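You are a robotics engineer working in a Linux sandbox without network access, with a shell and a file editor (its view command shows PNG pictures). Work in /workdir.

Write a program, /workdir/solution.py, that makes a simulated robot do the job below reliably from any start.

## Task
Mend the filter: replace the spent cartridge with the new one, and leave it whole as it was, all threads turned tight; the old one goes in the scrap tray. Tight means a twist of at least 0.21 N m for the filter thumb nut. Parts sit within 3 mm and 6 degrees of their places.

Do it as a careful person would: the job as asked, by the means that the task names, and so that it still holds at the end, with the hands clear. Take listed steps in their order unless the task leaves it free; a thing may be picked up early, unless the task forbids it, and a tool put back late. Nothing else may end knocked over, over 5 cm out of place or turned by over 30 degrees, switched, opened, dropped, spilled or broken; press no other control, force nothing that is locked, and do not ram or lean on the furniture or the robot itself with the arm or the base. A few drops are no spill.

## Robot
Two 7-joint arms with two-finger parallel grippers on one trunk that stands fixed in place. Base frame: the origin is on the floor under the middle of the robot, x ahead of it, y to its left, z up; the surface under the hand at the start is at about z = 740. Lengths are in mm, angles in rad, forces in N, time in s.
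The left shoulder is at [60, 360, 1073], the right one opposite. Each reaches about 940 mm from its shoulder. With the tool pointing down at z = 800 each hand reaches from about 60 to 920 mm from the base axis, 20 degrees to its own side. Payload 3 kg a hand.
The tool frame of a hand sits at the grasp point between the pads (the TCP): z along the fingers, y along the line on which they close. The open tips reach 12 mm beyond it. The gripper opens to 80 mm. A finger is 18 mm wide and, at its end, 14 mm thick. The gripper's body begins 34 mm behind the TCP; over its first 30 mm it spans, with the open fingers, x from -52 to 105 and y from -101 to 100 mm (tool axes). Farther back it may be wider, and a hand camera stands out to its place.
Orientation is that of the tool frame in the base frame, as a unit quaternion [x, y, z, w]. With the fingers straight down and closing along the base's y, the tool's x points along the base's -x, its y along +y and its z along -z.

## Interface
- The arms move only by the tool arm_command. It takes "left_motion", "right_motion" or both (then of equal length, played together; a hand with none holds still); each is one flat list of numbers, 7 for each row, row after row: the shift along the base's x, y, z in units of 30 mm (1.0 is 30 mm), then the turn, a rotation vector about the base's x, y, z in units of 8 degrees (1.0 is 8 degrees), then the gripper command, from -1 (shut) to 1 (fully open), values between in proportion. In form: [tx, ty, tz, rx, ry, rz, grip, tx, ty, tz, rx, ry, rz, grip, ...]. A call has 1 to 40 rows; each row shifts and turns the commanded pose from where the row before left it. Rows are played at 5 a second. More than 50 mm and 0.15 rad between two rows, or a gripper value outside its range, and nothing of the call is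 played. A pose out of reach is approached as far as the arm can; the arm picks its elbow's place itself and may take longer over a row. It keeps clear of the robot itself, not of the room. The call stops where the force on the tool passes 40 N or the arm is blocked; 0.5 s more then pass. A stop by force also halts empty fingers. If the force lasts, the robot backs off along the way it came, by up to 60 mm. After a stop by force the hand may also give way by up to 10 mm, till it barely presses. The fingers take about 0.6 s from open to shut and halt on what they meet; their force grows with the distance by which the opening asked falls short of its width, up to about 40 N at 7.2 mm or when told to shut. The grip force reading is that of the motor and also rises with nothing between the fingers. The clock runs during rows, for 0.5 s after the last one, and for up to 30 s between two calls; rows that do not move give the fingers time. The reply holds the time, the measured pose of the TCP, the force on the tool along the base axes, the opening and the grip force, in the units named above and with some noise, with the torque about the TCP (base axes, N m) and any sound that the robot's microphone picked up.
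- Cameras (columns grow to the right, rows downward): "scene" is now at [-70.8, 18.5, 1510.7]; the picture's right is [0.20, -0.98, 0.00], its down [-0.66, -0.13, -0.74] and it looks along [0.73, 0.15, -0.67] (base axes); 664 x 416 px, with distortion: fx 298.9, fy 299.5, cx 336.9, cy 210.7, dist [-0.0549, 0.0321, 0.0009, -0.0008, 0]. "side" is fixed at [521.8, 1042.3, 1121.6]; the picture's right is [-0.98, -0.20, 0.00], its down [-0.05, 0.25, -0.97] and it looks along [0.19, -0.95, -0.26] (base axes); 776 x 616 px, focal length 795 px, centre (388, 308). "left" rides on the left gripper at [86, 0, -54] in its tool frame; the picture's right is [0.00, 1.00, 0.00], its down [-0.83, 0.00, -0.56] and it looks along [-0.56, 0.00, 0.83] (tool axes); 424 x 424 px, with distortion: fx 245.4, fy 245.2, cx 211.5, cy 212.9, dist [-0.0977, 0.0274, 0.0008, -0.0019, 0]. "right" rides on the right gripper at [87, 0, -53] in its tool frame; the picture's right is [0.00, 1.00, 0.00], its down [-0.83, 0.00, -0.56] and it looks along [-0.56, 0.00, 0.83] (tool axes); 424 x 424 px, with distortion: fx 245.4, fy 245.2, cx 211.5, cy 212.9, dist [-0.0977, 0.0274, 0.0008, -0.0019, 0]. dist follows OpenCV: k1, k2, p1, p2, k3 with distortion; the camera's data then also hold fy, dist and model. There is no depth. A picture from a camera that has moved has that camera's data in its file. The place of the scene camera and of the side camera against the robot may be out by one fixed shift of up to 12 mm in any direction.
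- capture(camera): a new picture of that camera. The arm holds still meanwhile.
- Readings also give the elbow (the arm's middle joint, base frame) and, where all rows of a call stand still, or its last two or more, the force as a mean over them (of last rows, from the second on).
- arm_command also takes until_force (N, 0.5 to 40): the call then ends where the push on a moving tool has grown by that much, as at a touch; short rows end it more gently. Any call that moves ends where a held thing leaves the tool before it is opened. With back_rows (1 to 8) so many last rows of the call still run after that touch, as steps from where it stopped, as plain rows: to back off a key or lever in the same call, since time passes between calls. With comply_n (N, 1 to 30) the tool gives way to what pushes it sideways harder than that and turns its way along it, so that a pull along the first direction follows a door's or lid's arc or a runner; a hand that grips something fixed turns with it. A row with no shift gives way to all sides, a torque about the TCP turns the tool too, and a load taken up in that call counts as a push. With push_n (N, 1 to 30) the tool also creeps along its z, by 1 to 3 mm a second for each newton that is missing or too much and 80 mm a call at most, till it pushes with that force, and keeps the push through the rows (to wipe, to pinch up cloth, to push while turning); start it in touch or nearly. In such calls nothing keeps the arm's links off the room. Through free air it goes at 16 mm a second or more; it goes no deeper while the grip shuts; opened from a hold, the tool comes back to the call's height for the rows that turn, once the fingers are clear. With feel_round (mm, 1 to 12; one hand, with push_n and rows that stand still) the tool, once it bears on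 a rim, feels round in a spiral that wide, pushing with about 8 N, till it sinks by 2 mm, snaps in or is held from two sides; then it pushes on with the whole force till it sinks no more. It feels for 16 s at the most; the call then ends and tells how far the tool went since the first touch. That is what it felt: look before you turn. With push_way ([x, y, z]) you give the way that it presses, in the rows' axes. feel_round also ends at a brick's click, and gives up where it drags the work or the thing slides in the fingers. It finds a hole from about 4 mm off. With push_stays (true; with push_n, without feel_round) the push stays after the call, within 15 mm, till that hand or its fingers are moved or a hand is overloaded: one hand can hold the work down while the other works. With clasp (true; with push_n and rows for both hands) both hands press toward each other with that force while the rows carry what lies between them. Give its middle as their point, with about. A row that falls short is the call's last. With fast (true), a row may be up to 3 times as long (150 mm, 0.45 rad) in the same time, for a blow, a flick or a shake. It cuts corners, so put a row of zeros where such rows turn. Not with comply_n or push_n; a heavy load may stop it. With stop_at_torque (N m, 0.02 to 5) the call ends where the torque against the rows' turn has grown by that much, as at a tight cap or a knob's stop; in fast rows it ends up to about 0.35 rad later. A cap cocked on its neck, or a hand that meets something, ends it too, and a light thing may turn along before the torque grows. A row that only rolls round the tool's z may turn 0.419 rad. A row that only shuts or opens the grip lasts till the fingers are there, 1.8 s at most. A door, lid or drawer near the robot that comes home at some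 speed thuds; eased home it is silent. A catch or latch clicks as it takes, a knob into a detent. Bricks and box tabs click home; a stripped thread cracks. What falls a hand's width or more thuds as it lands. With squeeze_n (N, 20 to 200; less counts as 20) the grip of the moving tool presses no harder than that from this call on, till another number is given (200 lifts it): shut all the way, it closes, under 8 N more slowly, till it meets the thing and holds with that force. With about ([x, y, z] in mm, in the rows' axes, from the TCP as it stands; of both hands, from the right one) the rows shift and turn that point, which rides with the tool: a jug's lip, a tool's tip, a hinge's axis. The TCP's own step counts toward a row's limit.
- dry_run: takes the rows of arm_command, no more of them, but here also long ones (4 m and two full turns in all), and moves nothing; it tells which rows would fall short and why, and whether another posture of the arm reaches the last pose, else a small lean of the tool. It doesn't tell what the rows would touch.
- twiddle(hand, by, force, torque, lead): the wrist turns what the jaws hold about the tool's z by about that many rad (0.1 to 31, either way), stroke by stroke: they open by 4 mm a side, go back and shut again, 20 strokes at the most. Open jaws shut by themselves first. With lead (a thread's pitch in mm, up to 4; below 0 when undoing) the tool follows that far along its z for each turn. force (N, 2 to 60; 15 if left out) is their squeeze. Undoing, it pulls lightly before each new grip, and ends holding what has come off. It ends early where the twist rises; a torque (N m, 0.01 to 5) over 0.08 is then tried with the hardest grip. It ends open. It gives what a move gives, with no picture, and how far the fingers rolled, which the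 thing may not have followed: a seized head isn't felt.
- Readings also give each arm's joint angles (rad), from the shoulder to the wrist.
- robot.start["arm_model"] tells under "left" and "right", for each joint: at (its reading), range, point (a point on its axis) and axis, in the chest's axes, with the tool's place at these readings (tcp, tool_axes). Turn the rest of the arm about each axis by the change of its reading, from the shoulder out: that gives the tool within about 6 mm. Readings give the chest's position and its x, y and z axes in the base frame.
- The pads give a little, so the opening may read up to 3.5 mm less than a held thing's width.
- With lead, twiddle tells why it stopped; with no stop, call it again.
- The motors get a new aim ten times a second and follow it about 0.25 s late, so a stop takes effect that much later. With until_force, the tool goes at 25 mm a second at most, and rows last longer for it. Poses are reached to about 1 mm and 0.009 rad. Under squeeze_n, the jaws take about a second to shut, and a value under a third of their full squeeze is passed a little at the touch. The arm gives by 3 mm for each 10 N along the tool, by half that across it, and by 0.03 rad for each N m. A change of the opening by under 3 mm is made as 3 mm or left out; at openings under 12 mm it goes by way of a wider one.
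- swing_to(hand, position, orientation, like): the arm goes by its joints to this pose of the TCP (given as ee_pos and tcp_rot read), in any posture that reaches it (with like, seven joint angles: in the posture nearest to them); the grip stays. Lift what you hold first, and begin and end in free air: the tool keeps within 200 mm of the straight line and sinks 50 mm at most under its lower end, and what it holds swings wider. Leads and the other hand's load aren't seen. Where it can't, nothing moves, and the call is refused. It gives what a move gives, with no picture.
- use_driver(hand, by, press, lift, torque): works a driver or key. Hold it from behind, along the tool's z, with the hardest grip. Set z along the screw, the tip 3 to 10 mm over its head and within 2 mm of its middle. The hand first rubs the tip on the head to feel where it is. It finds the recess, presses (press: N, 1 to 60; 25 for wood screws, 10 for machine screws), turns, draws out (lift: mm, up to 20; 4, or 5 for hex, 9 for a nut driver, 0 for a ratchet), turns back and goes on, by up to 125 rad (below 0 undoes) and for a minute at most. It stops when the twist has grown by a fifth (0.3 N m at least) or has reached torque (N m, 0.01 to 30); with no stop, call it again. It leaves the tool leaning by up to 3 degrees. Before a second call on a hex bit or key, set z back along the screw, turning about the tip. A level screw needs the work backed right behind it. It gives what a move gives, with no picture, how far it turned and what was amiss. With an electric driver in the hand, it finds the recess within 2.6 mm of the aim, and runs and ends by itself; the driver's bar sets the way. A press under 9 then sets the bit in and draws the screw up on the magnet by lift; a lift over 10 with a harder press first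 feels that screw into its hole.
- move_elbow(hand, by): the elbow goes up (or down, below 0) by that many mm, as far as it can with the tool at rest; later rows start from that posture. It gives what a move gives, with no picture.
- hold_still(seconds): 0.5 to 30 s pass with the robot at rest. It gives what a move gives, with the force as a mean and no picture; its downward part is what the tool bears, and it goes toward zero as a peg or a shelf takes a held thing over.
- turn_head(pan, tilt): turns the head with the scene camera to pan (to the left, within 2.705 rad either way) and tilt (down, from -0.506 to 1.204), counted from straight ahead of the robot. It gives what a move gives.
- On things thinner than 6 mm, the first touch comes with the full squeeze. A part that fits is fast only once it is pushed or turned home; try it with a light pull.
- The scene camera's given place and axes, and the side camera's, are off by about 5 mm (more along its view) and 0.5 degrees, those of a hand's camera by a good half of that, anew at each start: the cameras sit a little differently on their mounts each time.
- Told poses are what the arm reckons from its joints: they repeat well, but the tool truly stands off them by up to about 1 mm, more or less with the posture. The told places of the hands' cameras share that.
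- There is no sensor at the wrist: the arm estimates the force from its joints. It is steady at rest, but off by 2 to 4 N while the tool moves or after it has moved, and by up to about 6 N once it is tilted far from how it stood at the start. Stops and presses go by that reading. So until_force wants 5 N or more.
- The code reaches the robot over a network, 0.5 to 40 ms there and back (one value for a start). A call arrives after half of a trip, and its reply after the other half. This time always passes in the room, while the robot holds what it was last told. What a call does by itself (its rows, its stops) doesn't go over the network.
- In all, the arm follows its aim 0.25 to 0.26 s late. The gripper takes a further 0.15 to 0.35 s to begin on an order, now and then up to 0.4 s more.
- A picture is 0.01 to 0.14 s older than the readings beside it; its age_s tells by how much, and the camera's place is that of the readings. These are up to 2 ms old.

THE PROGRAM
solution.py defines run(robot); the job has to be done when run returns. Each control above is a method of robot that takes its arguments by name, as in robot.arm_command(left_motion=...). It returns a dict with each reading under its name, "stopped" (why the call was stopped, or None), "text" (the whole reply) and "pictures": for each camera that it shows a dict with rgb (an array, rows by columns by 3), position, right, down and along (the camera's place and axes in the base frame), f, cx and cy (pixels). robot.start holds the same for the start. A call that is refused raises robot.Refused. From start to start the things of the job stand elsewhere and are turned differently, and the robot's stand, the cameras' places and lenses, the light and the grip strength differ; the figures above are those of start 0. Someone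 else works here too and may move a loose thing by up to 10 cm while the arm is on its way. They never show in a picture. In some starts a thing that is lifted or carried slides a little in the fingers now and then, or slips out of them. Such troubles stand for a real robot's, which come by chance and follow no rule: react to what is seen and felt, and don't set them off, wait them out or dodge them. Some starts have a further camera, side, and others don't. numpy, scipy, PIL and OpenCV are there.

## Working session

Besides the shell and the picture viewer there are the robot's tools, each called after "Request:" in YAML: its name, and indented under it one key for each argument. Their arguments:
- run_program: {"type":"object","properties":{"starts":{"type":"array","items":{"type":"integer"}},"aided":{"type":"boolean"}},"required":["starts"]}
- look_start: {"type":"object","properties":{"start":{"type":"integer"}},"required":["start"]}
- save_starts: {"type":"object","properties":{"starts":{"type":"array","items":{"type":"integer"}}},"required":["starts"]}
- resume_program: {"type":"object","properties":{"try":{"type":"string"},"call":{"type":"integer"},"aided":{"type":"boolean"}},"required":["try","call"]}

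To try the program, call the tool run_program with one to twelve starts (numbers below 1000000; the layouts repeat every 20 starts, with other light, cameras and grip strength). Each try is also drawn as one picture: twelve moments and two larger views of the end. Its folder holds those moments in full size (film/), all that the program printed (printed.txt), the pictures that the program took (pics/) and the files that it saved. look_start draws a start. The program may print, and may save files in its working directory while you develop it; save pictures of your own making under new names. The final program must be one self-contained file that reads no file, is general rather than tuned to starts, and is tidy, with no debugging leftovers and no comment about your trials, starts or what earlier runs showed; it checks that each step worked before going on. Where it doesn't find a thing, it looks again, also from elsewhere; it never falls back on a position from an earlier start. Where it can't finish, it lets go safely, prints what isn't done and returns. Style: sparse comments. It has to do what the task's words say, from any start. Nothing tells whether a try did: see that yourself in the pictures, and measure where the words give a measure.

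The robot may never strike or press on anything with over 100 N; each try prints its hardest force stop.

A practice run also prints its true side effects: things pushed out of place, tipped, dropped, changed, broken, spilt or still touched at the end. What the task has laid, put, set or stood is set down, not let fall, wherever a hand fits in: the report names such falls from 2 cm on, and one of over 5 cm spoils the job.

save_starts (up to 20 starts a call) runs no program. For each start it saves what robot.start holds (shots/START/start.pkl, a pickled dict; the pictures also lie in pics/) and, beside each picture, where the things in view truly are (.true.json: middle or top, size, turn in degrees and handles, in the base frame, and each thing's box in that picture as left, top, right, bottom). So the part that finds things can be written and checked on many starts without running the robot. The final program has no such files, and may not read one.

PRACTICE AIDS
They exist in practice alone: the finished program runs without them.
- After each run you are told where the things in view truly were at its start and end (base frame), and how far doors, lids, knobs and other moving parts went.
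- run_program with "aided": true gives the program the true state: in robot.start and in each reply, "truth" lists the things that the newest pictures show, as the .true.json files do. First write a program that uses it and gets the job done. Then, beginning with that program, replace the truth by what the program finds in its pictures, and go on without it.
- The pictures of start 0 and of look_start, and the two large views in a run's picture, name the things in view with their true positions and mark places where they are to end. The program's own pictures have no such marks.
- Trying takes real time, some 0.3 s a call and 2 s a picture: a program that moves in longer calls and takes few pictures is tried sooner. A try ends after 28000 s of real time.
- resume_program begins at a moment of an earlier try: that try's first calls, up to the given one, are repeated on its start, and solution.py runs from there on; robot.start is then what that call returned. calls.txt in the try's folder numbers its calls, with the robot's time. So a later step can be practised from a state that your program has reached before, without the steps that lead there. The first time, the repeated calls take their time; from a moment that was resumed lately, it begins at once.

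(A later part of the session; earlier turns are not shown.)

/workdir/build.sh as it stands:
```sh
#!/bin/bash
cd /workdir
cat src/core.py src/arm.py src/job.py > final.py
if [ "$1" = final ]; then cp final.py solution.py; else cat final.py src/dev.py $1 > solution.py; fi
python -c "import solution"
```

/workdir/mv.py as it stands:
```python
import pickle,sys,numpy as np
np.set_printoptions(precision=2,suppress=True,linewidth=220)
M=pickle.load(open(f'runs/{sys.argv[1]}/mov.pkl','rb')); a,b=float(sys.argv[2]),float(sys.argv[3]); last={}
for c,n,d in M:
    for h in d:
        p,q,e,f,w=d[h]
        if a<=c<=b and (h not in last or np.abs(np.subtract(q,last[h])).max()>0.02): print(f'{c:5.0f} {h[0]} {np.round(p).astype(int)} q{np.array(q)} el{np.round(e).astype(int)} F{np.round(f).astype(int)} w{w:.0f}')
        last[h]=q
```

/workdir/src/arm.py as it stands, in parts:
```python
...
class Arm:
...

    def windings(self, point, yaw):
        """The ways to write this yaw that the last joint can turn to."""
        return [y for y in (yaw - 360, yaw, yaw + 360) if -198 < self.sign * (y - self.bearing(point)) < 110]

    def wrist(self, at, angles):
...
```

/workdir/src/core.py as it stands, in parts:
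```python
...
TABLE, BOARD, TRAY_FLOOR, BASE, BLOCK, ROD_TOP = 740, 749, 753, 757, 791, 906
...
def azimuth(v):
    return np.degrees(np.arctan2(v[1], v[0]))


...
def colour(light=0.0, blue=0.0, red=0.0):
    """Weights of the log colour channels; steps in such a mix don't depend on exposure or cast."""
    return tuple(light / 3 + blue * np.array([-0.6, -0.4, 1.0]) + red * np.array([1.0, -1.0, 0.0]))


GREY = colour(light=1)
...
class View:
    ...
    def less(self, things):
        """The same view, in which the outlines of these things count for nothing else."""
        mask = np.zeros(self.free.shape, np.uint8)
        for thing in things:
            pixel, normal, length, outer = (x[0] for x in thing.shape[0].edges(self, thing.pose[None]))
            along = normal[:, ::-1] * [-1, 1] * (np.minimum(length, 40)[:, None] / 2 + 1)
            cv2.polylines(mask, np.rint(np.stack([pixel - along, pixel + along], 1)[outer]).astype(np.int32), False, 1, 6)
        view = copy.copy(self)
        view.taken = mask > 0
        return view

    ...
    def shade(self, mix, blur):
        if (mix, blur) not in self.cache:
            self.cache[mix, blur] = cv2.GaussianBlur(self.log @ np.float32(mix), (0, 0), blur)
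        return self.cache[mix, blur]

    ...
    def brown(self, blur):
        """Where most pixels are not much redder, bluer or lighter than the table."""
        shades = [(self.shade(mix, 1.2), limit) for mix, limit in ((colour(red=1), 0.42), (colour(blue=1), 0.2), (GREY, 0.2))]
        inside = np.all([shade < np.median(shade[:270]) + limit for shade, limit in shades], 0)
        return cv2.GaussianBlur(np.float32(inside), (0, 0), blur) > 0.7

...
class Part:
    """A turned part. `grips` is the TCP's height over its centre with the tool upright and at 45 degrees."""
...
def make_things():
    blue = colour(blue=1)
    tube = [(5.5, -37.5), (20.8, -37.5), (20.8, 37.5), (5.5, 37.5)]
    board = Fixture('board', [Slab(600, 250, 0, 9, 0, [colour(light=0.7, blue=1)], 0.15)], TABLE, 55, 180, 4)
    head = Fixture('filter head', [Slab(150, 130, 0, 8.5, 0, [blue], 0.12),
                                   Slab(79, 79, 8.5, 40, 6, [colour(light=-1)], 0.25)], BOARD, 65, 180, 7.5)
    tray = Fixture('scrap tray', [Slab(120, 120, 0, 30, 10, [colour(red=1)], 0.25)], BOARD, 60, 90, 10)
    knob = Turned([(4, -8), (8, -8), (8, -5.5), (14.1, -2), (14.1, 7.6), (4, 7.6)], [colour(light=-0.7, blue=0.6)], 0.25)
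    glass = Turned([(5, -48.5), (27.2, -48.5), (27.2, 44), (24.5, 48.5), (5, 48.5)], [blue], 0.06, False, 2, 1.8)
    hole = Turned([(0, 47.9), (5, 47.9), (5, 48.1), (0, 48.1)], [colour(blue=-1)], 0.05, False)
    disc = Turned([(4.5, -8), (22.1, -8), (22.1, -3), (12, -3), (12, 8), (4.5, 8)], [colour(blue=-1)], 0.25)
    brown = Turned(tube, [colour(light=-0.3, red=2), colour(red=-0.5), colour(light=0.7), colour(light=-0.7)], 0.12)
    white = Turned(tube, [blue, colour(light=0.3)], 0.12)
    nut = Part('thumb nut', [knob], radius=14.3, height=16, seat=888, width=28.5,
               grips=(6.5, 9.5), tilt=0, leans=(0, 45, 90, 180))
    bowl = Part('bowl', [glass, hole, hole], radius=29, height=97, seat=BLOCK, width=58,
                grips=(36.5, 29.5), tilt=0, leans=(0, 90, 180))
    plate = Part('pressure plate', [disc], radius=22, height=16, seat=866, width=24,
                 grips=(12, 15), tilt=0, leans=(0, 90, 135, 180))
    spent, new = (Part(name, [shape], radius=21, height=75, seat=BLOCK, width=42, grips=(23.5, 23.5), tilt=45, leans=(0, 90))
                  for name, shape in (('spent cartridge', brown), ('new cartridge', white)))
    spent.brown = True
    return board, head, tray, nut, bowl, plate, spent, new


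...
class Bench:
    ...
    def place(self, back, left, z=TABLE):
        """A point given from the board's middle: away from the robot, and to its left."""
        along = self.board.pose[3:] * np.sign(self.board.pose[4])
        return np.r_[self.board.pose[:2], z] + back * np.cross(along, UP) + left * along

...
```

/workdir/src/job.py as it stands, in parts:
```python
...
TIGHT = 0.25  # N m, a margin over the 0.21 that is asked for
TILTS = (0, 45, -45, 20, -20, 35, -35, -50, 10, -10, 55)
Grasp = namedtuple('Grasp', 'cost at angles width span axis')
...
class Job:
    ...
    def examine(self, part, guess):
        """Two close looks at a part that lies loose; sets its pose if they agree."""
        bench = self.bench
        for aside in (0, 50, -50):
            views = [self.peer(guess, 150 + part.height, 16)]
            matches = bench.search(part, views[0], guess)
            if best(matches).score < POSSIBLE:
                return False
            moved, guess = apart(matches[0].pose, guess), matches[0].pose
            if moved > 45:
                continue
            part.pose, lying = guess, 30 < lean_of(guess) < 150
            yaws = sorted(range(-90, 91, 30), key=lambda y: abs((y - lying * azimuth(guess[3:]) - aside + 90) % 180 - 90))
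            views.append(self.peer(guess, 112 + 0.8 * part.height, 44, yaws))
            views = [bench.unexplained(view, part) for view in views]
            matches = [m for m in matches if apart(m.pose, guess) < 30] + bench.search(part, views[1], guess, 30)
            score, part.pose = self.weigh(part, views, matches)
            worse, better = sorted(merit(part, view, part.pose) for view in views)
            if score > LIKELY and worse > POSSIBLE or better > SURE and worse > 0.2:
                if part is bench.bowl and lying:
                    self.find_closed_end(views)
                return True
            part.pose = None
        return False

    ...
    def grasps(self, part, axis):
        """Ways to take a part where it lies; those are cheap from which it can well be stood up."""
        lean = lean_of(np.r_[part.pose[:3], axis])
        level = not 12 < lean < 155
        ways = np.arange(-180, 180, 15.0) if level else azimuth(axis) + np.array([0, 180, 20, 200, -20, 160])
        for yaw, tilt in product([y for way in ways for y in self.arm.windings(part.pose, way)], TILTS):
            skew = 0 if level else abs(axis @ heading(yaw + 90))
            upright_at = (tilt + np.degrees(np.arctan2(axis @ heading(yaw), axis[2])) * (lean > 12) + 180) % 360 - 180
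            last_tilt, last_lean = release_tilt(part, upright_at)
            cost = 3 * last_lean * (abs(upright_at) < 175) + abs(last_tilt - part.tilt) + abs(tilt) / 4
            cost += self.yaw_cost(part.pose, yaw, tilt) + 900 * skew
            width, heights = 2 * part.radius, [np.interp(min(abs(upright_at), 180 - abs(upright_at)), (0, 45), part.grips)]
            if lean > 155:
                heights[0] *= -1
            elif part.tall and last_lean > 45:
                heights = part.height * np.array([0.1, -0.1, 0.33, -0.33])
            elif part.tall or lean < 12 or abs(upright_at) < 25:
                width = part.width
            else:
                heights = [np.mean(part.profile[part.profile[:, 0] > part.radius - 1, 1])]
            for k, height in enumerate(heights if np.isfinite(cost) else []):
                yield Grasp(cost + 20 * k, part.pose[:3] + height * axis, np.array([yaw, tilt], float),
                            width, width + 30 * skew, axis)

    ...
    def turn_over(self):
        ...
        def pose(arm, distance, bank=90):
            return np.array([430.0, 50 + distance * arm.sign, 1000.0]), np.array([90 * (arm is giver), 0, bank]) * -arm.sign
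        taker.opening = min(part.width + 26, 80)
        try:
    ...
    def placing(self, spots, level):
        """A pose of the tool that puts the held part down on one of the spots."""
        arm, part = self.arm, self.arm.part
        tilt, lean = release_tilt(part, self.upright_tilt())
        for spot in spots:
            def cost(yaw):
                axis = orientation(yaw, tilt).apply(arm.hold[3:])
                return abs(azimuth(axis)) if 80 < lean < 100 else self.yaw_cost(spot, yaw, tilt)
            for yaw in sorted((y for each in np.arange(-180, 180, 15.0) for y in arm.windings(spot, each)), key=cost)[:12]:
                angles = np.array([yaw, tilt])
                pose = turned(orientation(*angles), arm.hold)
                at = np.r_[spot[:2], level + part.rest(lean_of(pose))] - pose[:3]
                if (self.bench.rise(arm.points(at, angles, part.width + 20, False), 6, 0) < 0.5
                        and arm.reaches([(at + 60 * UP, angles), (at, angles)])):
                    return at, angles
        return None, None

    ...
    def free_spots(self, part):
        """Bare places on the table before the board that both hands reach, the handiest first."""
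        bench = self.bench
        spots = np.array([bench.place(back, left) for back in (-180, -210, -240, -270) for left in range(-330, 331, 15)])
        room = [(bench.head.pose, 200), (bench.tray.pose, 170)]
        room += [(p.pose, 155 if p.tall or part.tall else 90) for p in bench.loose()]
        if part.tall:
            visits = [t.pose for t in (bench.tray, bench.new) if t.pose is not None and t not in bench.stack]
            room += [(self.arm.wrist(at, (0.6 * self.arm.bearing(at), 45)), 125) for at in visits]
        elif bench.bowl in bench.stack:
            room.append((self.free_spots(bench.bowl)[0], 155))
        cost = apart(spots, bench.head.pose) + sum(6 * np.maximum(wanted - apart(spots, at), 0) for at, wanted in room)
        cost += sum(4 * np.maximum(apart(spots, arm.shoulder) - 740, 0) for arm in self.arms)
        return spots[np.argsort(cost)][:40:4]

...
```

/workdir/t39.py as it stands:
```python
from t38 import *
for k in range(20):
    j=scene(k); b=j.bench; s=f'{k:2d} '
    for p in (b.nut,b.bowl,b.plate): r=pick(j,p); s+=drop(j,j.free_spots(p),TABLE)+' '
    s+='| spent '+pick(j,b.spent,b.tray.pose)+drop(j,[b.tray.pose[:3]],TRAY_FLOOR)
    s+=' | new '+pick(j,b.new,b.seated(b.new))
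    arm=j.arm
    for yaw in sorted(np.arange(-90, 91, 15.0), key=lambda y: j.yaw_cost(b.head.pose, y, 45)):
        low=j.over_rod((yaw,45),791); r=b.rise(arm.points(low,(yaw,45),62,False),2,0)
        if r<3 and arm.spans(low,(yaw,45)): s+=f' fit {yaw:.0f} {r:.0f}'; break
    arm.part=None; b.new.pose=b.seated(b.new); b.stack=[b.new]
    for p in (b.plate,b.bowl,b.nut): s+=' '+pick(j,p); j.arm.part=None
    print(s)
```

```bash
cd /workdir && python - <<'E'
def sub(f,*pairs):
    s=open(f).read()
    for a,b in pairs:
        assert s.count(a)==1,(a,s.count(a)); s=s.replace(a,b)
    open(f,'w').write(s)
sub('src/core.py',
("""            cv2.polylines(mask, np.rint(np.stack([pixel - along, pixel + along], 1)[outer]).astype(np.int32), False, 1, 6)
""","""            strokes = np.stack([pixel - along, pixel + along], 1)[outer]
            cv2.polylines(mask, np.rint(strokes).astype(np.int32), False, 1, 6)
"""),
("""        shades = [(self.shade(mix, 1.2), limit) for mix, limit in ((colour(red=1), 0.42), (colour(blue=1), 0.2), (GREY, 0.2))]
""","""        limits = (colour(red=1), 0.42), (colour(blue=1), 0.2), (GREY, 0.2)
        shades = [(self.shade(mix, 1.2), limit) for mix, limit in limits]
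"""),
("""(14.1, 7.6), (4, 7.6)], [colour(light=-0.7, blue=0.6)], 0.25)""","""(14.1, 7.6), (4, 7.6)],
                  [colour(light=-0.7, blue=0.6)], 0.25)"""),
("""    spent, new = (Part(name, [shape], radius=21, height=75, seat=BLOCK, width=42, grips=(23.5, 23.5), tilt=45, leans=(0, 90))
""","""    spent, new = (Part(name, [shape], radius=21, height=75, seat=BLOCK, width=42,
                       grips=(23.5, 23.5), tilt=45, leans=(0, 90))
"""))
sub('src/job.py',
("""            yaws = sorted(range(-90, 91, 30), key=lambda y: abs((y - lying * azimuth(guess[3:]) - aside + 90) % 180 - 90))
""","""            way = lying * azimuth(guess[3:]) + aside
            yaws = sorted(range(-90, 91, 30), key=lambda yaw: abs((yaw - way + 90) % 180 - 90))
"""),
("""            width, heights = 2 * part.radius, [np.interp(min(abs(upright_at), 180 - abs(upright_at)), (0, 45), part.grips)]
""","""            width, heights = 2 * part.radius, [np.interp(90 - abs(90 - abs(upright_at)), (0, 45), part.grips)]
"""),
("""            return np.array([430.0, 50 + distance * arm.sign, 1000.0]), np.array([90 * (arm is giver), 0, bank]) * -arm.sign
""","""            return (np.array([430.0, 50 + distance * arm.sign, 1000.0]),
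                    np.array([90 * (arm is giver), 0, bank]) * -arm.sign)
"""),
("""            for yaw in sorted((y for each in np.arange(-180, 180, 15.0) for y in arm.windings(spot, each)), key=cost)[:12]:
""","""            for yaw in sorted(arm.windings(spot, *ALL_ROUND), key=cost)[:12]:
"""),
("""        spots = np.array([bench.place(back, left) for back in (-180, -210, -240, -270) for left in range(-330, 331, 15)])
""","""        spots = np.array([bench.place(*spot) for spot in product((-180, -210, -240, -270), range(-330, 331, 15))])
"""),
("ways = np.arange(-180, 180, 15.0) if level else","ways = ALL_ROUND if level else"),
("product([y for way in ways for y in self.arm.windings(part.pose, way)], TILTS)","product(self.arm.windings(part.pose, *ways), TILTS)"),
("TILTS = (","ALL_ROUND = np.arange(-180, 180, 15.0)\nTILTS = ("))
sub('src/arm.py',
('''    def windings(self, point, yaw):
        """The ways to write this yaw that the last joint can turn to."""
        return [y for y in (yaw - 360, yaw, yaw + 360) if -198 < self.sign * (y - self.bearing(point)) < 110]
''','''    def windings(self, point, *yaws):
        """The ways to write these yaws that the last joint can turn to."""
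        bearing = self.bearing(point)
        return [y for yaw in yaws for y in (yaw - 360, yaw, yaw + 360) if -198 < self.sign * (y - bearing) < 110]
'''))
E
./build.sh final && python t39.py | head -3 && awk 'length>120' solution.py | wc -l && cp solution.py keep_v1.py
```

```text
 0 [498, -11] [513, 155] [476, -104] | spent l[-15, 45][639, 322][0, 45] | new l[-30, 45] fit -15 -0 l[0, 0] l[0, 0] l[0, 0]
 1 [410, -17] [473, 131] [378, -106] | spent l[-15, 45][614, 239][-15, 45] | new l[-30, 45] fit -15 -5 l[0, 0] l[0, 0] l[0, 0]
 2 [445, -71] [448, 123] [443, -161] | spent l[-15, 45][590, 231][-15, 45] | new l[-30, 45] fit -15 -7 l[0, 0] l[0, 0] l[0, 0]
0
```

Request:
run_program:
  starts: [100,101,102,103,104,105,106,107,108,109]

```text
start 100: the program ran to its end; ended at 919 s after 359 calls; force stops 0; side effects: none; picture: runs/029_start100/film.png
truly, at the start (base frame, mm): filter head middle [711.0, 113.0, 828.0], turned -67.0 degrees; new cartridge middle [637.0, -82.0, 786.0], turned -92.0 degrees; pressure plate middle [711.0, 113.0, 874.0], turned -67.0 degrees; filter bowl middle [711.0, 113.0, 840.0], turned -67.0 degrees; filter thumb nut middle [711.0, 113.0, 896.0], turned -67.0 degrees; spent cartridge middle [711.0, 113.0, 828.0], turned -67.0 degrees; scrap top [639.0, 322.0, 753.0], turned -85.0 degrees; scrap tray middle [639.0, 322.0, 764.0], turned -85.0 degrees
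truly, at the end (base frame, mm): filter head middle [713.0, 112.0, 828.0], turned -67.0 degrees; new cartridge middle [713.0, 112.0, 828.0], turned -77.0 degrees; pressure plate middle [713.0, 111.0, 874.0], turned -70.0 degrees; filter bowl middle [714.0, 111.0, 840.0], turned -67.0 degrees; filter thumb nut middle [713.0, 112.0, 896.0], turned -67.0 degrees; spent cartridge middle [643.0, 322.0, 790.0], turned -52.0 degrees; scrap top [641.0, 320.0, 753.0], turned -85.0 degrees
The filter has its new cartridge and is tight; the spent one is in the scrap tray.

start 101: the program ran to its end; ended at 949 s after 378 calls; force stops 0; side effects: none; picture: runs/029_start101/film.png
truly, at the start (base frame, mm): filter head middle [663.0, 43.0, 828.0], turned -88.0 degrees; new cartridge middle [543.0, -105.0, 786.0], turned -67.0 degrees; pressure plate middle [663.0, 43.0, 874.0], turned -88.0 degrees; filter bowl middle [663.0, 43.0, 840.0], turned -88.0 degrees; filter thumb nut middle [663.0, 43.0, 896.0], turned -88.0 degrees; spent cartridge middle [663.0, 43.0, 828.0], turned -88.0 degrees; scrap top [614.0, 239.0, 753.0], turned -91.0 degrees; scrap tray middle [614.0, 239.0, 764.0], turned -91.0 degrees; water filter leaflet middle [902.0, 222.0, 873.0], turned -93.0 degrees; filter parts board middle [649.0, 38.0, 744.0], turned -91.0 degrees
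truly, at the end (base frame, mm): filter head middle [663.0, 43.0, 828.0], turned -88.0 degrees; new cartridge middle [663.0, 43.0, 828.0], turned 31.0 degrees; pressure plate middle [663.0, 43.0, 874.0], turned -87.0 degrees; filter bowl middle [663.0, 42.0, 840.0], turned -88.0 degrees; filter thumb nut middle [663.0, 43.0, 896.0], turned -82.0 degrees; spent cartridge middle [617.0, 240.0, 790.0], turned -58.0 degrees; scrap top [614.0, 239.0, 753.0], turned -91.0 degrees
Setback: the new cartridge slipped out
Setback: the new cartridge slipped out
The filter has its new cartridge and is tight; the spent one is in the scrap tray.

start 102: the program ran to its end; ended at 853 s after 310 calls; force stops 0; side effects: none; picture: runs/029_start102/film.png
truly, at the start (base frame, mm): filter head middle [622.0, 20.0, 828.0], turned -98.0 degrees; new cartridge middle [596.0, -178.0, 786.0], turned -169.0 degrees; pressure plate middle [622.0, 20.0, 874.0], turned -98.0 degrees; filter bowl middle [622.0, 20.0, 840.0], turned -98.0 degrees; filter thumb nut middle [622.0, 20.0, 896.0], turned -98.0 degrees; spent cartridge middle [622.0, 20.0, 828.0], turned -98.0 degrees; scrap top [590.0, 231.0, 753.0], turned -91.0 degrees; scrap tray middle [590.0, 231.0, 764.0], turned -91.0 degrees; filter parts board middle [627.0, 30.0, 744.0], turned -91.0 degrees; water filter leaflet middle [902.0, 355.0, 873.0], turned -85.0 degrees
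truly, at the end (base frame, mm): filter head middle [622.0, 21.0, 828.0], turned -98.0 degrees; new cartridge middle [623.0, 20.0, 828.0], turned -153.0 degrees; pressure plate middle [623.0, 20.0, 874.0], turned -99.0 degrees; filter bowl middle [623.0, 20.0, 840.0], turned -98.0 degrees; filter thumb nut middle [622.0, 21.0, 896.0], turned -88.0 degrees; spent cartridge middle [592.0, 225.0, 790.0], turned -68.0 degrees; scrap top [590.0, 231.0, 753.0], turned -91.0 degrees
The filter has its new cartridge and is tight; the spent one is in the scrap tray.

start 103: the program ran to its end; ended at 854 s after 326 calls; force stops 0; side effects: none; picture: runs/029_start103/film.png
truly, at the start (base frame, mm): filter head middle [638.0, 53.0, 828.0], turned -97.0 degrees; new cartridge middle [558.0, -112.0, 786.0], turned -78.0 degrees; pressure plate middle [638.0, 53.0, 874.0], turned -97.0 degrees; filter bowl middle [638.0, 53.0, 840.0], turned -97.0 degrees; filter thumb nut middle [638.0, 53.0, 896.0], turned -97.0 degrees; spent cartridge middle [638.0, 53.0, 828.0], turned -97.0 degrees; scrap top [644.0, 245.0, 753.0], turned -93.0 degrees; scrap tray middle [644.0, 245.0, 764.0], turned -93.0 degrees; filter parts board middle [675.0, 43.0, 744.0], turned -93.0 degrees
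truly, at the end (base frame, mm): filter head middle [638.0, 53.0, 828.0], turned -97.0 degrees; new cartridge middle [639.0, 53.0, 828.0], turned -62.0 degrees; pressure plate middle [639.0, 53.0, 874.0], turned -97.0 degrees; filter bowl middle [639.0, 53.0, 840.0], turned -97.0 degrees; filter thumb nut middle [638.0, 53.0, 896.0], turned -104.0 degrees; spent cartridge middle [641.0, 246.0, 790.0], turned -66.0 degrees; scrap top [644.0, 245.0, 753.0], turned -93.0 degrees
The filter has its new cartridge and is tight; the spent one is in the scrap tray.

start 104: the program ran to its end; ended at 883 s after 352 calls; force stops 0; side effects: none; picture: runs/029_start104/film.png
truly, at the start (base frame, mm): filter head middle [640.0, 125.0, 828.0], turned -76.0 degrees; new cartridge middle [645.0, -73.0, 786.0], turned 135.0 degrees; pressure plate middle [640.0, 125.0, 874.0], turned -76.0 degrees; filter bowl middle [640.0, 125.0, 840.0], turned -76.0 degrees; filter thumb nut middle [640.0, 125.0, 896.0], turned -76.0 degrees; spent cartridge middle [640.0, 125.0, 828.0], turned -76.0 degrees; scrap top [595.0, 292.0, 753.0], turned -87.0 degrees; scrap tray middle [595.0, 292.0, 764.0], turned -87.0 degrees
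truly, at the end (base frame, mm): filter head middle [640.0, 124.0, 828.0], turned -76.0 degrees; new cartridge middle [641.0, 124.0, 828.0], turned 150.0 degrees; pressure plate middle [641.0, 124.0, 874.0], turned -75.0 degrees; filter bowl middle [641.0, 123.0, 840.0], turned -76.0 degrees; filter thumb nut middle [640.0, 124.0, 896.0], turned -68.0 degrees; spent cartridge middle [570.0, 311.0, 790.0], turned -31.0 degrees; scrap top [596.0, 292.0, 753.0], turned -87.0 degrees
The filter has its new cartridge and is tight; the spent one is in the scrap tray.

start 105: the program ran to its end; ended at 864 s after 324 calls; force stops 0; side effects: none; picture: runs/029_start105/film.png
truly, at the start (base frame, mm): filter head middle [727.0, 63.0, 828.0], turned -74.0 degrees; new cartridge middle [632.0, -71.0, 786.0], turned -85.0 degrees; pressure plate middle [727.0, 63.0, 874.0], turned -74.0 degrees; filter bowl middle [727.0, 63.0, 840.0], turned -74.0 degrees; filter thumb nut middle [727.0, 63.0, 896.0], turned -74.0 degrees; spent cartridge middle [727.0, 63.0, 828.0], turned -74.0 degrees; scrap top [675.0, 262.0, 753.0], turned -86.0 degrees; scrap tray middle [675.0, 262.0, 764.0], turned -86.0 degrees; filter parts board middle [730.0, 65.0, 744.0], turned -86.0 degrees
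truly, at the end (base frame, mm): filter head middle [727.0, 63.0, 828.0], turned -74.0 degrees; new cartridge middle [728.0, 63.0, 828.0], turned -71.0 degrees; pressure plate middle [728.0, 63.0, 874.0], turned -75.0 degrees; filter bowl middle [728.0, 62.0, 840.0], turned -75.0 degrees; filter thumb nut middle [727.0, 63.0, 896.0], turned -68.0 degrees; spent cartridge middle [675.0, 260.0, 790.0], turned -59.0 degrees; scrap top [675.0, 262.0, 753.0], turned -86.0 degrees
The filter has its new cartridge and is tight; the spent one is in the scrap tray.

start 106: the program ran to its end; ended at 813 s after 535 calls; force stops 0; side effects: none; picture: runs/029_start106/film.png
truly, at the start (base frame, mm): filter head middle [716.0, -9.0, 828.0], turned -84.0 degrees; new cartridge middle [554.0, -253.0, 786.0], turned 62.0 degrees; pressure plate middle [716.0, -9.0, 874.0], turned -84.0 degrees; filter bowl middle [716.0, -9.0, 840.0], turned -84.0 degrees; filter thumb nut middle [716.0, -9.0, 896.0], turned -84.0 degrees; spent cartridge middle [716.0, -9.0, 828.0], turned -84.0 degrees; scrap top [643.0, 174.0, 753.0], turned -91.0 degrees; scrap tray middle [643.0, 174.0, 764.0], turned -91.0 degrees; filter parts board middle [679.0, -27.0, 744.0], turned -91.0 degrees
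truly, at the end (base frame, mm): filter head middle [716.0, -9.0, 828.0], turned -84.0 degrees; new cartridge middle [554.0, -252.0, 786.0], turned 62.0 degrees; pressure plate middle [417.0, 47.0, 748.0], turned -83.0 degrees; filter bowl middle [505.0, -91.0, 789.0], turned -84.0 degrees; filter thumb nut middle [506.0, 76.0, 748.0], turned 44.0 degrees; spent cartridge middle [646.0, 181.0, 790.0], turned -69.0 degrees; scrap top [642.0, 174.0, 753.0], turned -91.0 degrees
Setback: the right arm fell short
Setback: the right arm fell short
Setback: the right arm fell short
Setback: the right arm fell short
Setback: the right arm fell short
Setback: the right arm fell short
Setback: the right arm fell short
Setback: the right arm fell short
Setback: the right arm fell short
Setback: the right arm fell short
Setback: the right arm fell short
Setback: the right arm fell short
Stopped, because the right arm fell short. Not done: fit the new cartridge; fit the pressure plate; fit the bowl; screw the thumb nut tight; see that the spent cartridge is still in the tray

start 107: the program ran to its end; ended at 848 s after 323 calls; force stops 0; side effects: none; picture: runs/029_start107/film.png
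truly, at the start (base frame, mm): filter head middle [615.0, -1.0, 828.0], turned -112.0 degrees; new cartridge middle [582.0, -140.0, 786.0], turned 137.0 degrees; pressure plate middle [615.0, -1.0, 874.0], turned -112.0 degrees; filter bowl middle [615.0, -1.0, 840.0], turned -112.0 degrees; filter thumb nut middle [615.0, -1.0, 896.0], turned -112.0 degrees; spent cartridge middle [615.0, -1.0, 828.0], turned -112.0 degrees; scrap top [619.0, 174.0, 753.0], turned -96.0 degrees; scrap tray middle [619.0, 174.0, 764.0], turned -96.0 degrees
truly, at the end (base frame, mm): filter head middle [616.0, -1.0, 828.0], turned -112.0 degrees; new cartridge middle [617.0, -1.0, 828.0], turned 151.0 degrees; pressure plate middle [616.0, -1.0, 874.0], turned -109.0 degrees; filter bowl middle [617.0, -1.0, 840.0], turned -112.0 degrees; filter thumb nut middle [616.0, -1.0, 896.0], turned -99.0 degrees; spent cartridge middle [618.0, 175.0, 790.0], turned -97.0 degrees; scrap top [619.0, 174.0, 753.0], turned -96.0 degrees
The filter has its new cartridge and is tight; the spent one is in the scrap tray.

start 108: the program ran to its end; ended at 874 s after 329 calls; force stops 0; side effects: none; picture: runs/029_start108/film.png
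truly, at the start (base frame, mm): filter head middle [671.0, 48.0, 828.0], turned -96.0 degrees; new cartridge middle [648.0, -155.0, 786.0], turned 74.0 degrees; pressure plate middle [671.0, 48.0, 874.0], turned -96.0 degrees; filter bowl middle [671.0, 48.0, 840.0], turned -96.0 degrees; filter thumb nut middle [671.0, 48.0, 896.0], turned -96.0 degrees; spent cartridge middle [671.0, 48.0, 828.0], turned -96.0 degrees; scrap top [653.0, 232.0, 753.0], turned -93.0 degrees; scrap tray middle [653.0, 232.0, 764.0], turned -93.0 degrees
truly, at the end (base frame, mm): filter head middle [668.0, 50.0, 828.0], turned -96.0 degrees; new cartridge middle [669.0, 50.0, 828.0], turned 89.0 degrees; pressure plate middle [669.0, 50.0, 874.0], turned -97.0 degrees; filter bowl middle [668.0, 49.0, 840.0], turned -95.0 degrees; filter thumb nut middle [668.0, 50.0, 896.0], turned -96.0 degrees; spent cartridge middle [654.0, 232.0, 790.0], turned -95.0 degrees; scrap top [651.0, 234.0, 753.0], turned -93.0 degrees
The filter has its new cartridge and is tight; the spent one is in the scrap tray.

start 109: the program ran to its end; ended at 966 s after 530 calls; force stops 0; side effects: none; picture: runs/029_start109/film.png
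truly, at the start (base frame, mm): filter head middle [676.0, -33.0, 828.0], turned -81.0 degrees; new cartridge middle [475.0, -125.0, 760.0], turned 104.0 degrees; pressure plate middle [676.0, -33.0, 874.0], turned -81.0 degrees; filter bowl middle [676.0, -33.0, 840.0], turned -81.0 degrees; filter thumb nut middle [676.0, -33.0, 896.0], turned -81.0 degrees; spent cartridge middle [676.0, -33.0, 828.0], turned -81.0 degrees; scrap top [592.0, 160.0, 753.0], turned -85.0 degrees; scrap tray middle [592.0, 160.0, 764.0], turned -85.0 degrees; filter parts board middle [649.0, -36.0, 744.0], turned -85.0 degrees; water filter leaflet middle [922.0, 203.0, 873.0], turned -92.0 degrees
truly, at the end (base frame, mm): filter head middle [685.0, -24.0, 828.0], turned -81.0 degrees; new cartridge middle [708.0, -17.0, 835.0], turned 130.0 degrees; pressure plate middle [433.0, -281.0, 748.0], turned -80.0 degrees; filter bowl middle [427.0, 144.0, 789.0], turned -81.0 degrees; filter thumb nut middle [378.0, 0.0, 748.0], turned -135.0 degrees; spent cartridge middle [606.0, 165.0, 790.0], turned -66.0 degrees; scrap top [601.0, 169.0, 753.0], turned -85.0 degrees
Setback: the right arm fell short
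Setback: the new cartridge has moved
Setback: the fingers missed the new cartridge
Setback: the fingers missed the new cartridge
Setback: the hand met something at the new cartridge
Setback: the fingers missed the new cartridge
Setback: the new cartridge has moved
Setback: the fingers missed the new cartridge
Setback: the hand met something at the new cartridge
Setback: the hand met something at the new cartridge
Setback: the hand met something at the new cartridge
Stopped, because the hand met something at the new cartridge. Not done: fit the new cartridge; fit the pressure plate; fit the bowl; screw the thumb nut tight; see that the spent cartridge is still in the tray
```

```bash
cd /workdir && ls runs/029_start106 runs/029_start109 | head -30; wc -l runs/029_start106/calls.txt; sed -n '170,215p' runs/029_start106/calls.txt | cut -c1-220
```

```text
runs/029_start106:
calls.txt
film
film.png
pics
printed.txt
solution.py

runs/029_start109:
calls.txt
film
film.png
pics
printed.txt
solution.py
535 runs/029_start106/calls.txt
170 397.1 s arm_command
171 398.0 s arm_command
172 398.0 s capture
173 402.6 s arm_command
174 403.9 s arm_command
175 405.2 s arm_command
176 406.0 s arm_command
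177 406.0 s capture
178 408.2 s arm_command
179 409.3 s arm_command
180 409.3 s capture
181 411.5 s arm_command
182 412.8 s arm_command
183 414.1 s arm_command
184 414.9 s arm_command
185 414.9 s capture
186 418.9 s arm_command
187 420.3 s arm_command
188 421.6 s arm_command
189 422.3 s arm_command
190 422.4 s capture
191 423.9 s arm_command
192 423.9 s capture
193 424.5 s dry_run
194 425.9 s arm_command
195 427.1 s arm_command
196 428.4 s arm_command
197 429.2 s swing_to
198 430.3 s arm_command
199 430.3 s capture
200 431.1 s arm_command
201 432.2 s arm_command
202 433.8 s arm_command
203 435.7 s arm_command
204 436.7 s move_elbow
205 438.0 s arm_command
206 438.9 s move_elbow
207 440.3 s arm_command
208 441.3 s move_elbow
209 442.6 s arm_command
210 443.9 s arm_command
211 445.2 s arm_command
212 446.6 s arm_command
213 447.5 s arm_command
214 447.5 s capture
215 451.4 s arm_command
```

View /workdir/runs/029_start109/film.png

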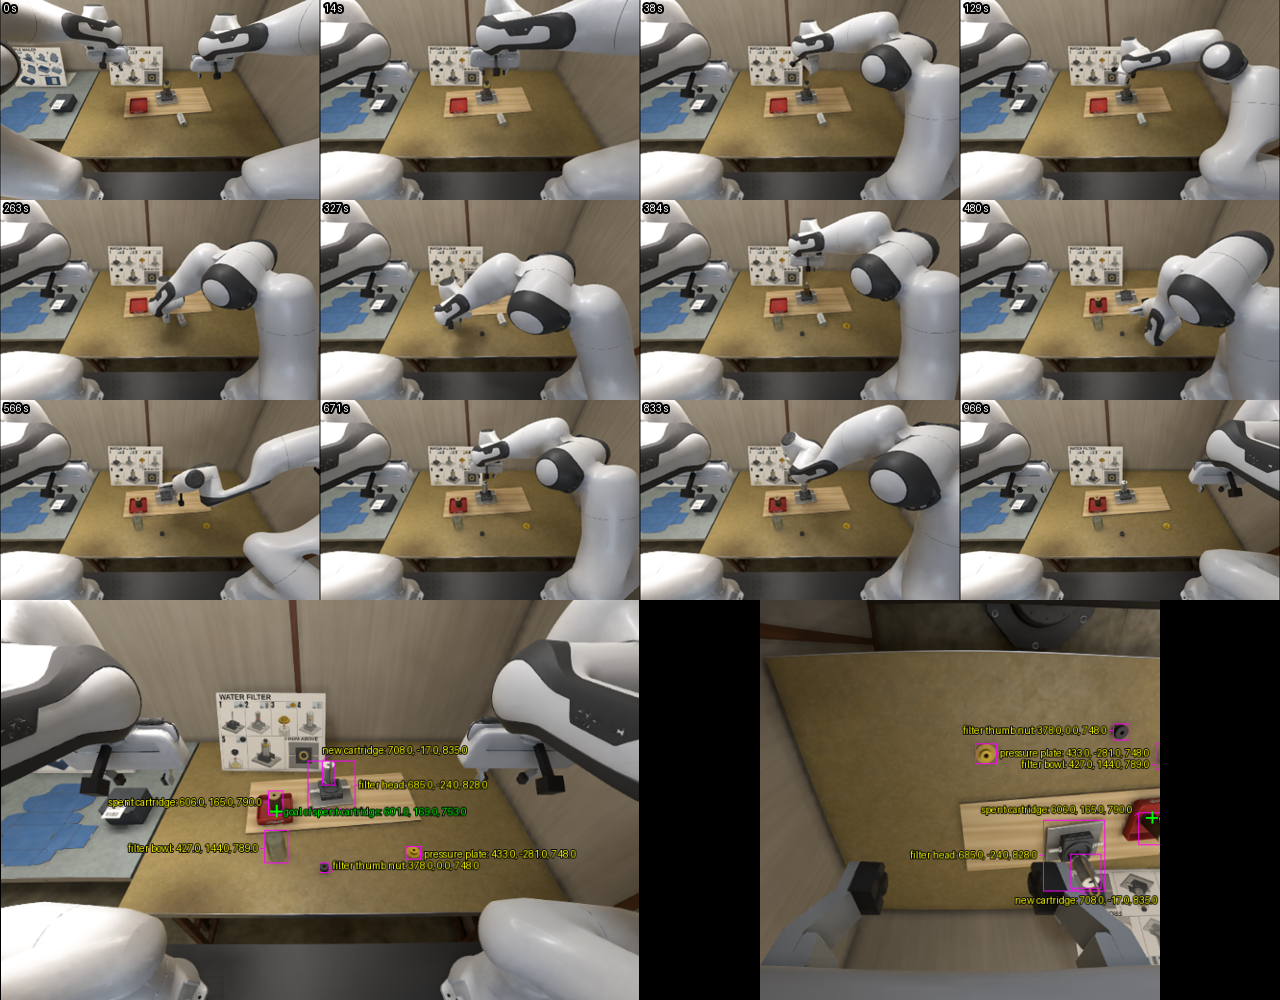

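```bash
cd /workdir && ./build.sh
```

```text
(no output)
```

Request:
run_program:
  starts: [106,109]
  aided: true

```text
start 106: the program ran to its end; ended at 821 s after 535 calls; force stops 0; side effects: none; picture: runs/030_start106/film.png
truly, at the start (base frame, mm): filter head middle [716.0, -9.0, 828.0], turned -84.0 degrees; new cartridge middle [554.0, -253.0, 786.0], turned 62.0 degrees; pressure plate middle [716.0, -9.0, 874.0], turned -84.0 degrees; filter bowl middle [716.0, -9.0, 840.0], turned -84.0 degrees; filter thumb nut middle [716.0, -9.0, 896.0], turned -84.0 degrees; spent cartridge middle [716.0, -9.0, 828.0], turned -84.0 degrees; scrap top [643.0, 174.0, 753.0], turned -91.0 degrees; scrap tray middle [643.0, 174.0, 764.0], turned -91.0 degrees; filter parts board middle [679.0, -27.0, 744.0], turned -91.0 degrees
truly, at the end (base frame, mm): filter head middle [716.0, -9.0, 828.0], turned -84.0 degrees; new cartridge middle [554.0, -252.0, 786.0], turned 62.0 degrees; pressure plate middle [417.0, 46.0, 748.0], turned -83.0 degrees; filter bowl middle [505.0, -90.0, 789.0], turned -84.0 degrees; filter thumb nut middle [506.0, 75.0, 748.0], turned 44.0 degrees; spent cartridge middle [646.0, 181.0, 790.0], turned -69.0 degrees; scrap top [642.0, 174.0, 753.0], turned -91.0 degrees
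Setback: the right arm fell short
Setback: the right arm fell short
Setback: the right arm fell short
Setback: the right arm fell short
Setback: the right arm fell short
Setback: the right arm fell short
Setback: the right arm fell short
Setback: the right arm fell short
Setback: the right arm fell short
Setback: the right arm fell short
Setback: the right arm fell short
Setback: the right arm fell short
Stopped, because the right arm fell short. Not done: fit the new cartridge; fit the pressure plate; fit the bowl; screw the thumb nut tight; see that the spent cartridge is still in the tray
cpu 57 pics 75

start 109: the program ran to its end; ended at 1016 s after 492 calls; force stops 0; side effects: none; picture: runs/030_start109/film.png
truly, at the start (base frame, mm): filter head middle [676.0, -33.0, 828.0], turned -81.0 degrees; new cartridge middle [475.0, -125.0, 760.0], turned 104.0 degrees; pressure plate middle [676.0, -33.0, 874.0], turned -81.0 degrees; filter bowl middle [676.0, -33.0, 840.0], turned -81.0 degrees; filter thumb nut middle [676.0, -33.0, 896.0], turned -81.0 degrees; spent cartridge middle [676.0, -33.0, 828.0], turned -81.0 degrees; scrap top [592.0, 160.0, 753.0], turned -85.0 degrees; scrap tray middle [592.0, 160.0, 764.0], turned -85.0 degrees; filter parts board middle [649.0, -36.0, 744.0], turned -85.0 degrees; water filter leaflet middle [922.0, 203.0, 873.0], turned -92.0 degrees
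truly, at the end (base frame, mm): filter head middle [673.0, -33.0, 828.0], turned -84.0 degrees; new cartridge middle [674.0, -32.0, 828.0], turned 147.0 degrees; pressure plate middle [673.0, -32.0, 874.0], turned -84.0 degrees; filter bowl middle [673.0, -32.0, 840.0], turned -122.0 degrees; filter thumb nut middle [673.0, -33.0, 896.0], turned -180.0 degrees; spent cartridge middle [595.0, 156.0, 790.0], turned -66.0 degrees; scrap top [590.0, 161.0, 753.0], turned -85.0 degrees
Setback: the thumb nut has moved
The filter has its new cartridge and is tight; the spent one is in the scrap tray.
cpu 47 pics 85
```

```bash
cd /workdir && grep -v weigh runs/030_start106/dev.txt | awk -F'[][]' '$2>395 && $2<470' | cut -c1-190; python mv.py 030_start106 420 436 | cut -c1-130; echo; grep -v weigh runs/030_start109/dev.txt | awk -F'[][]' '$2>430 && $2<720' | cut -c1-190
```

```text
[   406] examine #27 True spent cartridge [645.9 180.6 790.5] lean 0 az 0 err [-0.1 -0.4  0.5] true tilt 0
[   421] examine #30 True new cartridge [ 552.3 -253.4  786.5] lean 0 az 0 err [-1.7 -1.4  0.5] true tilt 0
[   421] choose_grasp   right [ 552.3 -253.4  810. ] [15. 45.] open 68
[   425] SWING right ([548.8, -253.0, 944.3], [0.119, 0.04, 0.084, 2.756, -0.04, -0.321, 0.021])
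[   433] ELBOW right [  -8. -452. 1379.] [ -13. -427. 1384.]
[   435] ELBOW right [ -98. -464. 1340.] [-106. -425. 1346.]
[   453] examine #34 True new cartridge [ 552.2 -253.3  786.5] lean 0 az 0 err [-1.8 -1.3  0.5] true tilt 0
[   453] choose_grasp   right [ 552.2 -253.3  810. ] [15. 45.] open 68
[   457] SWING right ([547.9, -253.5, 944.6], [0.185, 0.035, 0.031, 2.758, 0.005, -0.312, -0.012])
[   465] ELBOW right [  -8. -460. 1376.] [ -11. -439. 1382.]
[   467] ELBOW right [ -94. -480. 1335.] [ -99. -458. 1341.]
[   469] ELBOW right [-134. -461. 1316.] [-143. -415. 1323.]
  421 r [ 522 -254  874] q[ 0.88  0.17 -0.63  2.49  0.2   0.52  0.08] el[ 174 -299 1373] F[-1 -1  0] w80
  423 r [ 539 -253  864] q[ 0.31  0.22  0.03  2.66  0.48 -0.2  -0.3 ] el[ 202 -312 1363] F[ 0 -1 -2] w68
  424 r [ 549 -253  859] q[ 0.16  0.35  0.06  2.7   0.03 -0.57 -0.04] el[ 241 -325 1342] F[ 2  0 -2] w68
  425 r [ 549 -253  944] q[ 0.12  0.04  0.08  2.76 -0.04 -0.32  0.02] el[ 153 -342 1386] F[ 0 -1  0] w68
  427 r [ 553 -253  921] q[-0.12  0.2   0.32  2.76 -0.   -0.57 -0.09] el[ 201 -351 1367] F[1 0 0] w68
  431 r [ 553 -253  990] q[-0.19 -0.06  0.32  2.76 -0.3  -0.34  0.19] el[ 123 -346 1393] F[ 1 -2 -2] w80
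  433 r [ 479 -282 1043] q[ 0.58 -0.56 -0.5   2.83 -0.64  0.37  0.46] el[  -8 -452 1379] F[ 1 -1 -1] w80
  434 r [ 479 -282 1043] q[ 0.45 -0.54 -0.34  2.84 -0.46  0.33  0.33] el[ -13 -427 1384] F[ 0 -2 -1] w80
  435 r [ 404 -312 1096] q[ 0.46 -0.86 -0.29  2.79 -0.32  0.95  0.3 ] el[ -98 -464 1340] F[ 0  0 -1] w80
  436 r [ 404 -311 1097] q[ 0.3  -0.83 -0.15  2.79 -0.17  0.92  0.18] el[-106 -425 1346] F[ 0  0 -1] w80

[   441] examine #30 True new cartridge [ 474.9 -124.2  761. ] lean 90 az 14 err [-0.1  0.8  1. ] true tilt 90
[   441] choose_grasp   right [ 497.7 -118.6  761. ] [ 13.9 -45. ] open 68
[   448] placing   [ 478.5 -113.7  801.3] [15.  44.9]
[   462] lower   above 7.4 z 800.7 F [ 0.6 -5.6  1.7]
[   466] ELBOW right [ -29.  -70. 1194.] [  47. -108. 1280.]
[   475] SWING right ([330.2, -340.3, 1150.1], [2.19, 1.264, -2.524, 2.594, 0.592, 1.719, -0.639])
[   494] examine #35 True new cartridge [ 479.  -110.5  777.5] lean 0 az 0 err [-1.   1.5  0.5] true tilt 180
[   494] choose_grasp   right [ 479.  -110.5  801. ] [15. 45.] open 68
[   504] ELBOW right [ 267. -562. 1223.] [ 235. -461. 1329.]
[   509] check_hold   [16.6  0.  16.7] 45.0 true [16.1  0.1 17.7]
[   509] ELBOW right [ 232. -492. 1317.] [ 163. -365. 1383.]
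[   513] ELBOW right [ 245. -406. 1338.] [ 205. -318. 1363.]
[   517] check_hold   [16.6  0.  16.7] 45.0 true [14.5 -0.3 16.1]
[   522] lower   above 125.7 z 965.8 F [-0.4 -5.7  1.1]
[   522] check_hold   [16.6  0.  16.7] 45.0 true [14.7 -0.4 16.1]
[   542] lower   above 10.4 z 850.5 F [ 1.9 -5.8  1.1]
[   545] ELBOW right [ 301. -320. 1289.] [ 287. -282. 1294.]
[   573] height_on_rod   0.55 rise 0
[   573] height_on_rod   0.56 rise 0
[   573] examine_rod #44 True new cartridge [675.7 -31.6 828.5] lean 0 az 0 err [-0.3  0.4  0.5] true tilt 180 head [675.7 -31.6]
[   587] examine #47 True pressure plate [ 432.1 -266.9  748. ] lean 0 az 0 err [0.1 1.1 0. ] true tilt 0
[   587] choose_grasp   right [ 432.1 -266.9  760. ] [0. 0.] open 50
[   606] check_hold   [-0.  -0.  12.1] 0.1 true [-0.1  0.8 11.4]
[   616] lower   above 11.8 z 885.9 F [ 0.5 -1.7  2.5]
[   630] height_on_rod   0.65 rise 0
[   630] height_on_rod   0.65 rise 0
[   630] examine_rod #54 True pressure plate [675.5 -31.9 874. ] lean 0 az 0 err [0.5 0.1 0. ] true tilt 0 head [675.5 -31.9]
[   644] examine #57 True bowl [426.9 154.2 788.5] lean 0 az 0 err [-0.1  1.2 -0.5] true tilt 0
[   644] choose_grasp   right [426.9 154.2 825. ] [0. 0.] open 80
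[   662] check_hold   [ 0.   0.  36.2] 0.2 true [ 1.3 -0.1 35.4]
[   678] lower   above 12.0 z 875.7 F [-1.  -2.8  1.7]
[   692] height_on_rod   0.07 rise 0
[   704] lower   above 8.4 z 900.4 F [ 0.6 -1.2  0.5]
[   706] examine_rod #64 True bowl [675.5 -32.1 839.5] lean 0 az 0 err [-0.5 -0.1 -0.5] true tilt 0 head [675.5 -32.1]
[   717] examine #67 True thumb nut [376.2  -0.3 748. ] lean 0 az 0 err [-1.8  1.7  0. ] true tilt 0
[   717] choose_grasp   right [376.2  -0.3 754.5] [0. 0.] open 54
```

```bash
cd /workdir && awk '$2>470 && $2<640' runs/029_start109/calls.txt | awk '{printf "%s:%s:%s ", $1,$2,substr($4,1,4)}'; echo; ls runs/029_start109/film runs/029_start109/pics | head -40; ls runs/029_start109/pics | wc -l
```

```text
210:470.1:arm_ 211:471.4:arm_ 212:472.2:arm_ 213:473.3:arm_ 214:474.1:swin 215:475.3:arm_ 216:477.4:arm_ 217:479.6:arm_ 218:479.6:dry_ 219:479.6:dry_ 220:479.7:dry_ 221:480.6:arm_ 222:481.6:arm_ 223:482.4:swin 224:484.1:arm_ 225:491.4:arm_ 226:492.2:arm_ 227:493.6:arm_ 228:494.9:arm_ 229:496.5:arm_ 230:498.1:arm_ 231:501.0:move 232:503.1:arm_ 233:504.1:arm_ 234:504.1:capt 235:508.6:move 236:509.9:arm_ 237:511.1:arm_ 238:511.1:capt 239:512.7:arm_ 240:512.7:capt 241:513.3:dry_ 242:514.7:arm_ 243:518.2:arm_ 244:518.2:capt 245:519.4:arm_ 246:521.9:arm_ 247:524.0:move 248:527.3:arm_ 249:528.6:arm_ 250:530.0:arm_ 251:530.9:arm_ 252:536.9:swin 253:538.2:arm_ 254:539.6:arm_ 255:540.9:arm_ 256:542.3:arm_ 257:542.3:capt 258:546.9:arm_ 259:547.8:arm_ 260:547.9:capt 261:549.4:arm_ 262:549.5:capt 263:550.0:dry_ 264:551.5:arm_ 265:555.2:arm_ 266:557.8:arm_ 267:559.6:arm_ 268:559.7:dry_ 269:561.4:arm_ 270:562.9:move 271:565.9:arm_ 272:565.9:capt 273:565.9:capt 274:567.8:move 275:569.9:arm_ 276:571.7:move 277:573.8:arm_ 278:573.9:capt 279:574.8:arm_ 280:576.7:arm_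 281:577.5:arm_ 282:579.1:arm_ 283:579.1:capt 284:596.3:arm_ 285:597.0:arm_ 286:598.2:arm_ 287:598.9:arm_ 288:600.5:arm_ 289:600.5:capt 290:617.7:arm_ 291:618.5:arm_ 292:619.6:arm_ 293:620.4:arm_ 294:622.0:arm_ 295:622.1:capt 296:636.6:arm_ 297:637.4:arm_ 298:638.8:arm_ 299:639.5:arm_ 
runs/029_start109/film:
00_0s.png
01_14s.png
02_38s.png
03_129s.png
04_263s.png
05_327s.png
06_384s.png
07_480s.png
08_566s.png
09_671s.png
10_833s.png
11_966s.png

runs/029_start109/pics:
000_left.json
000_left.png
000_right.json
000_right.png
000_scene.json
000_scene.png
000_side.json
000_side.png
006_scene.json
006_scene.png
013_right.json
013_right.png
015_right.json
015_right.png
021_right.json
021_right.png
026_right.json
026_right.png
028_right.json
028_right.png
033_right.json
033_right.png
037_right.json
037_right.png
041_right.json
180
```

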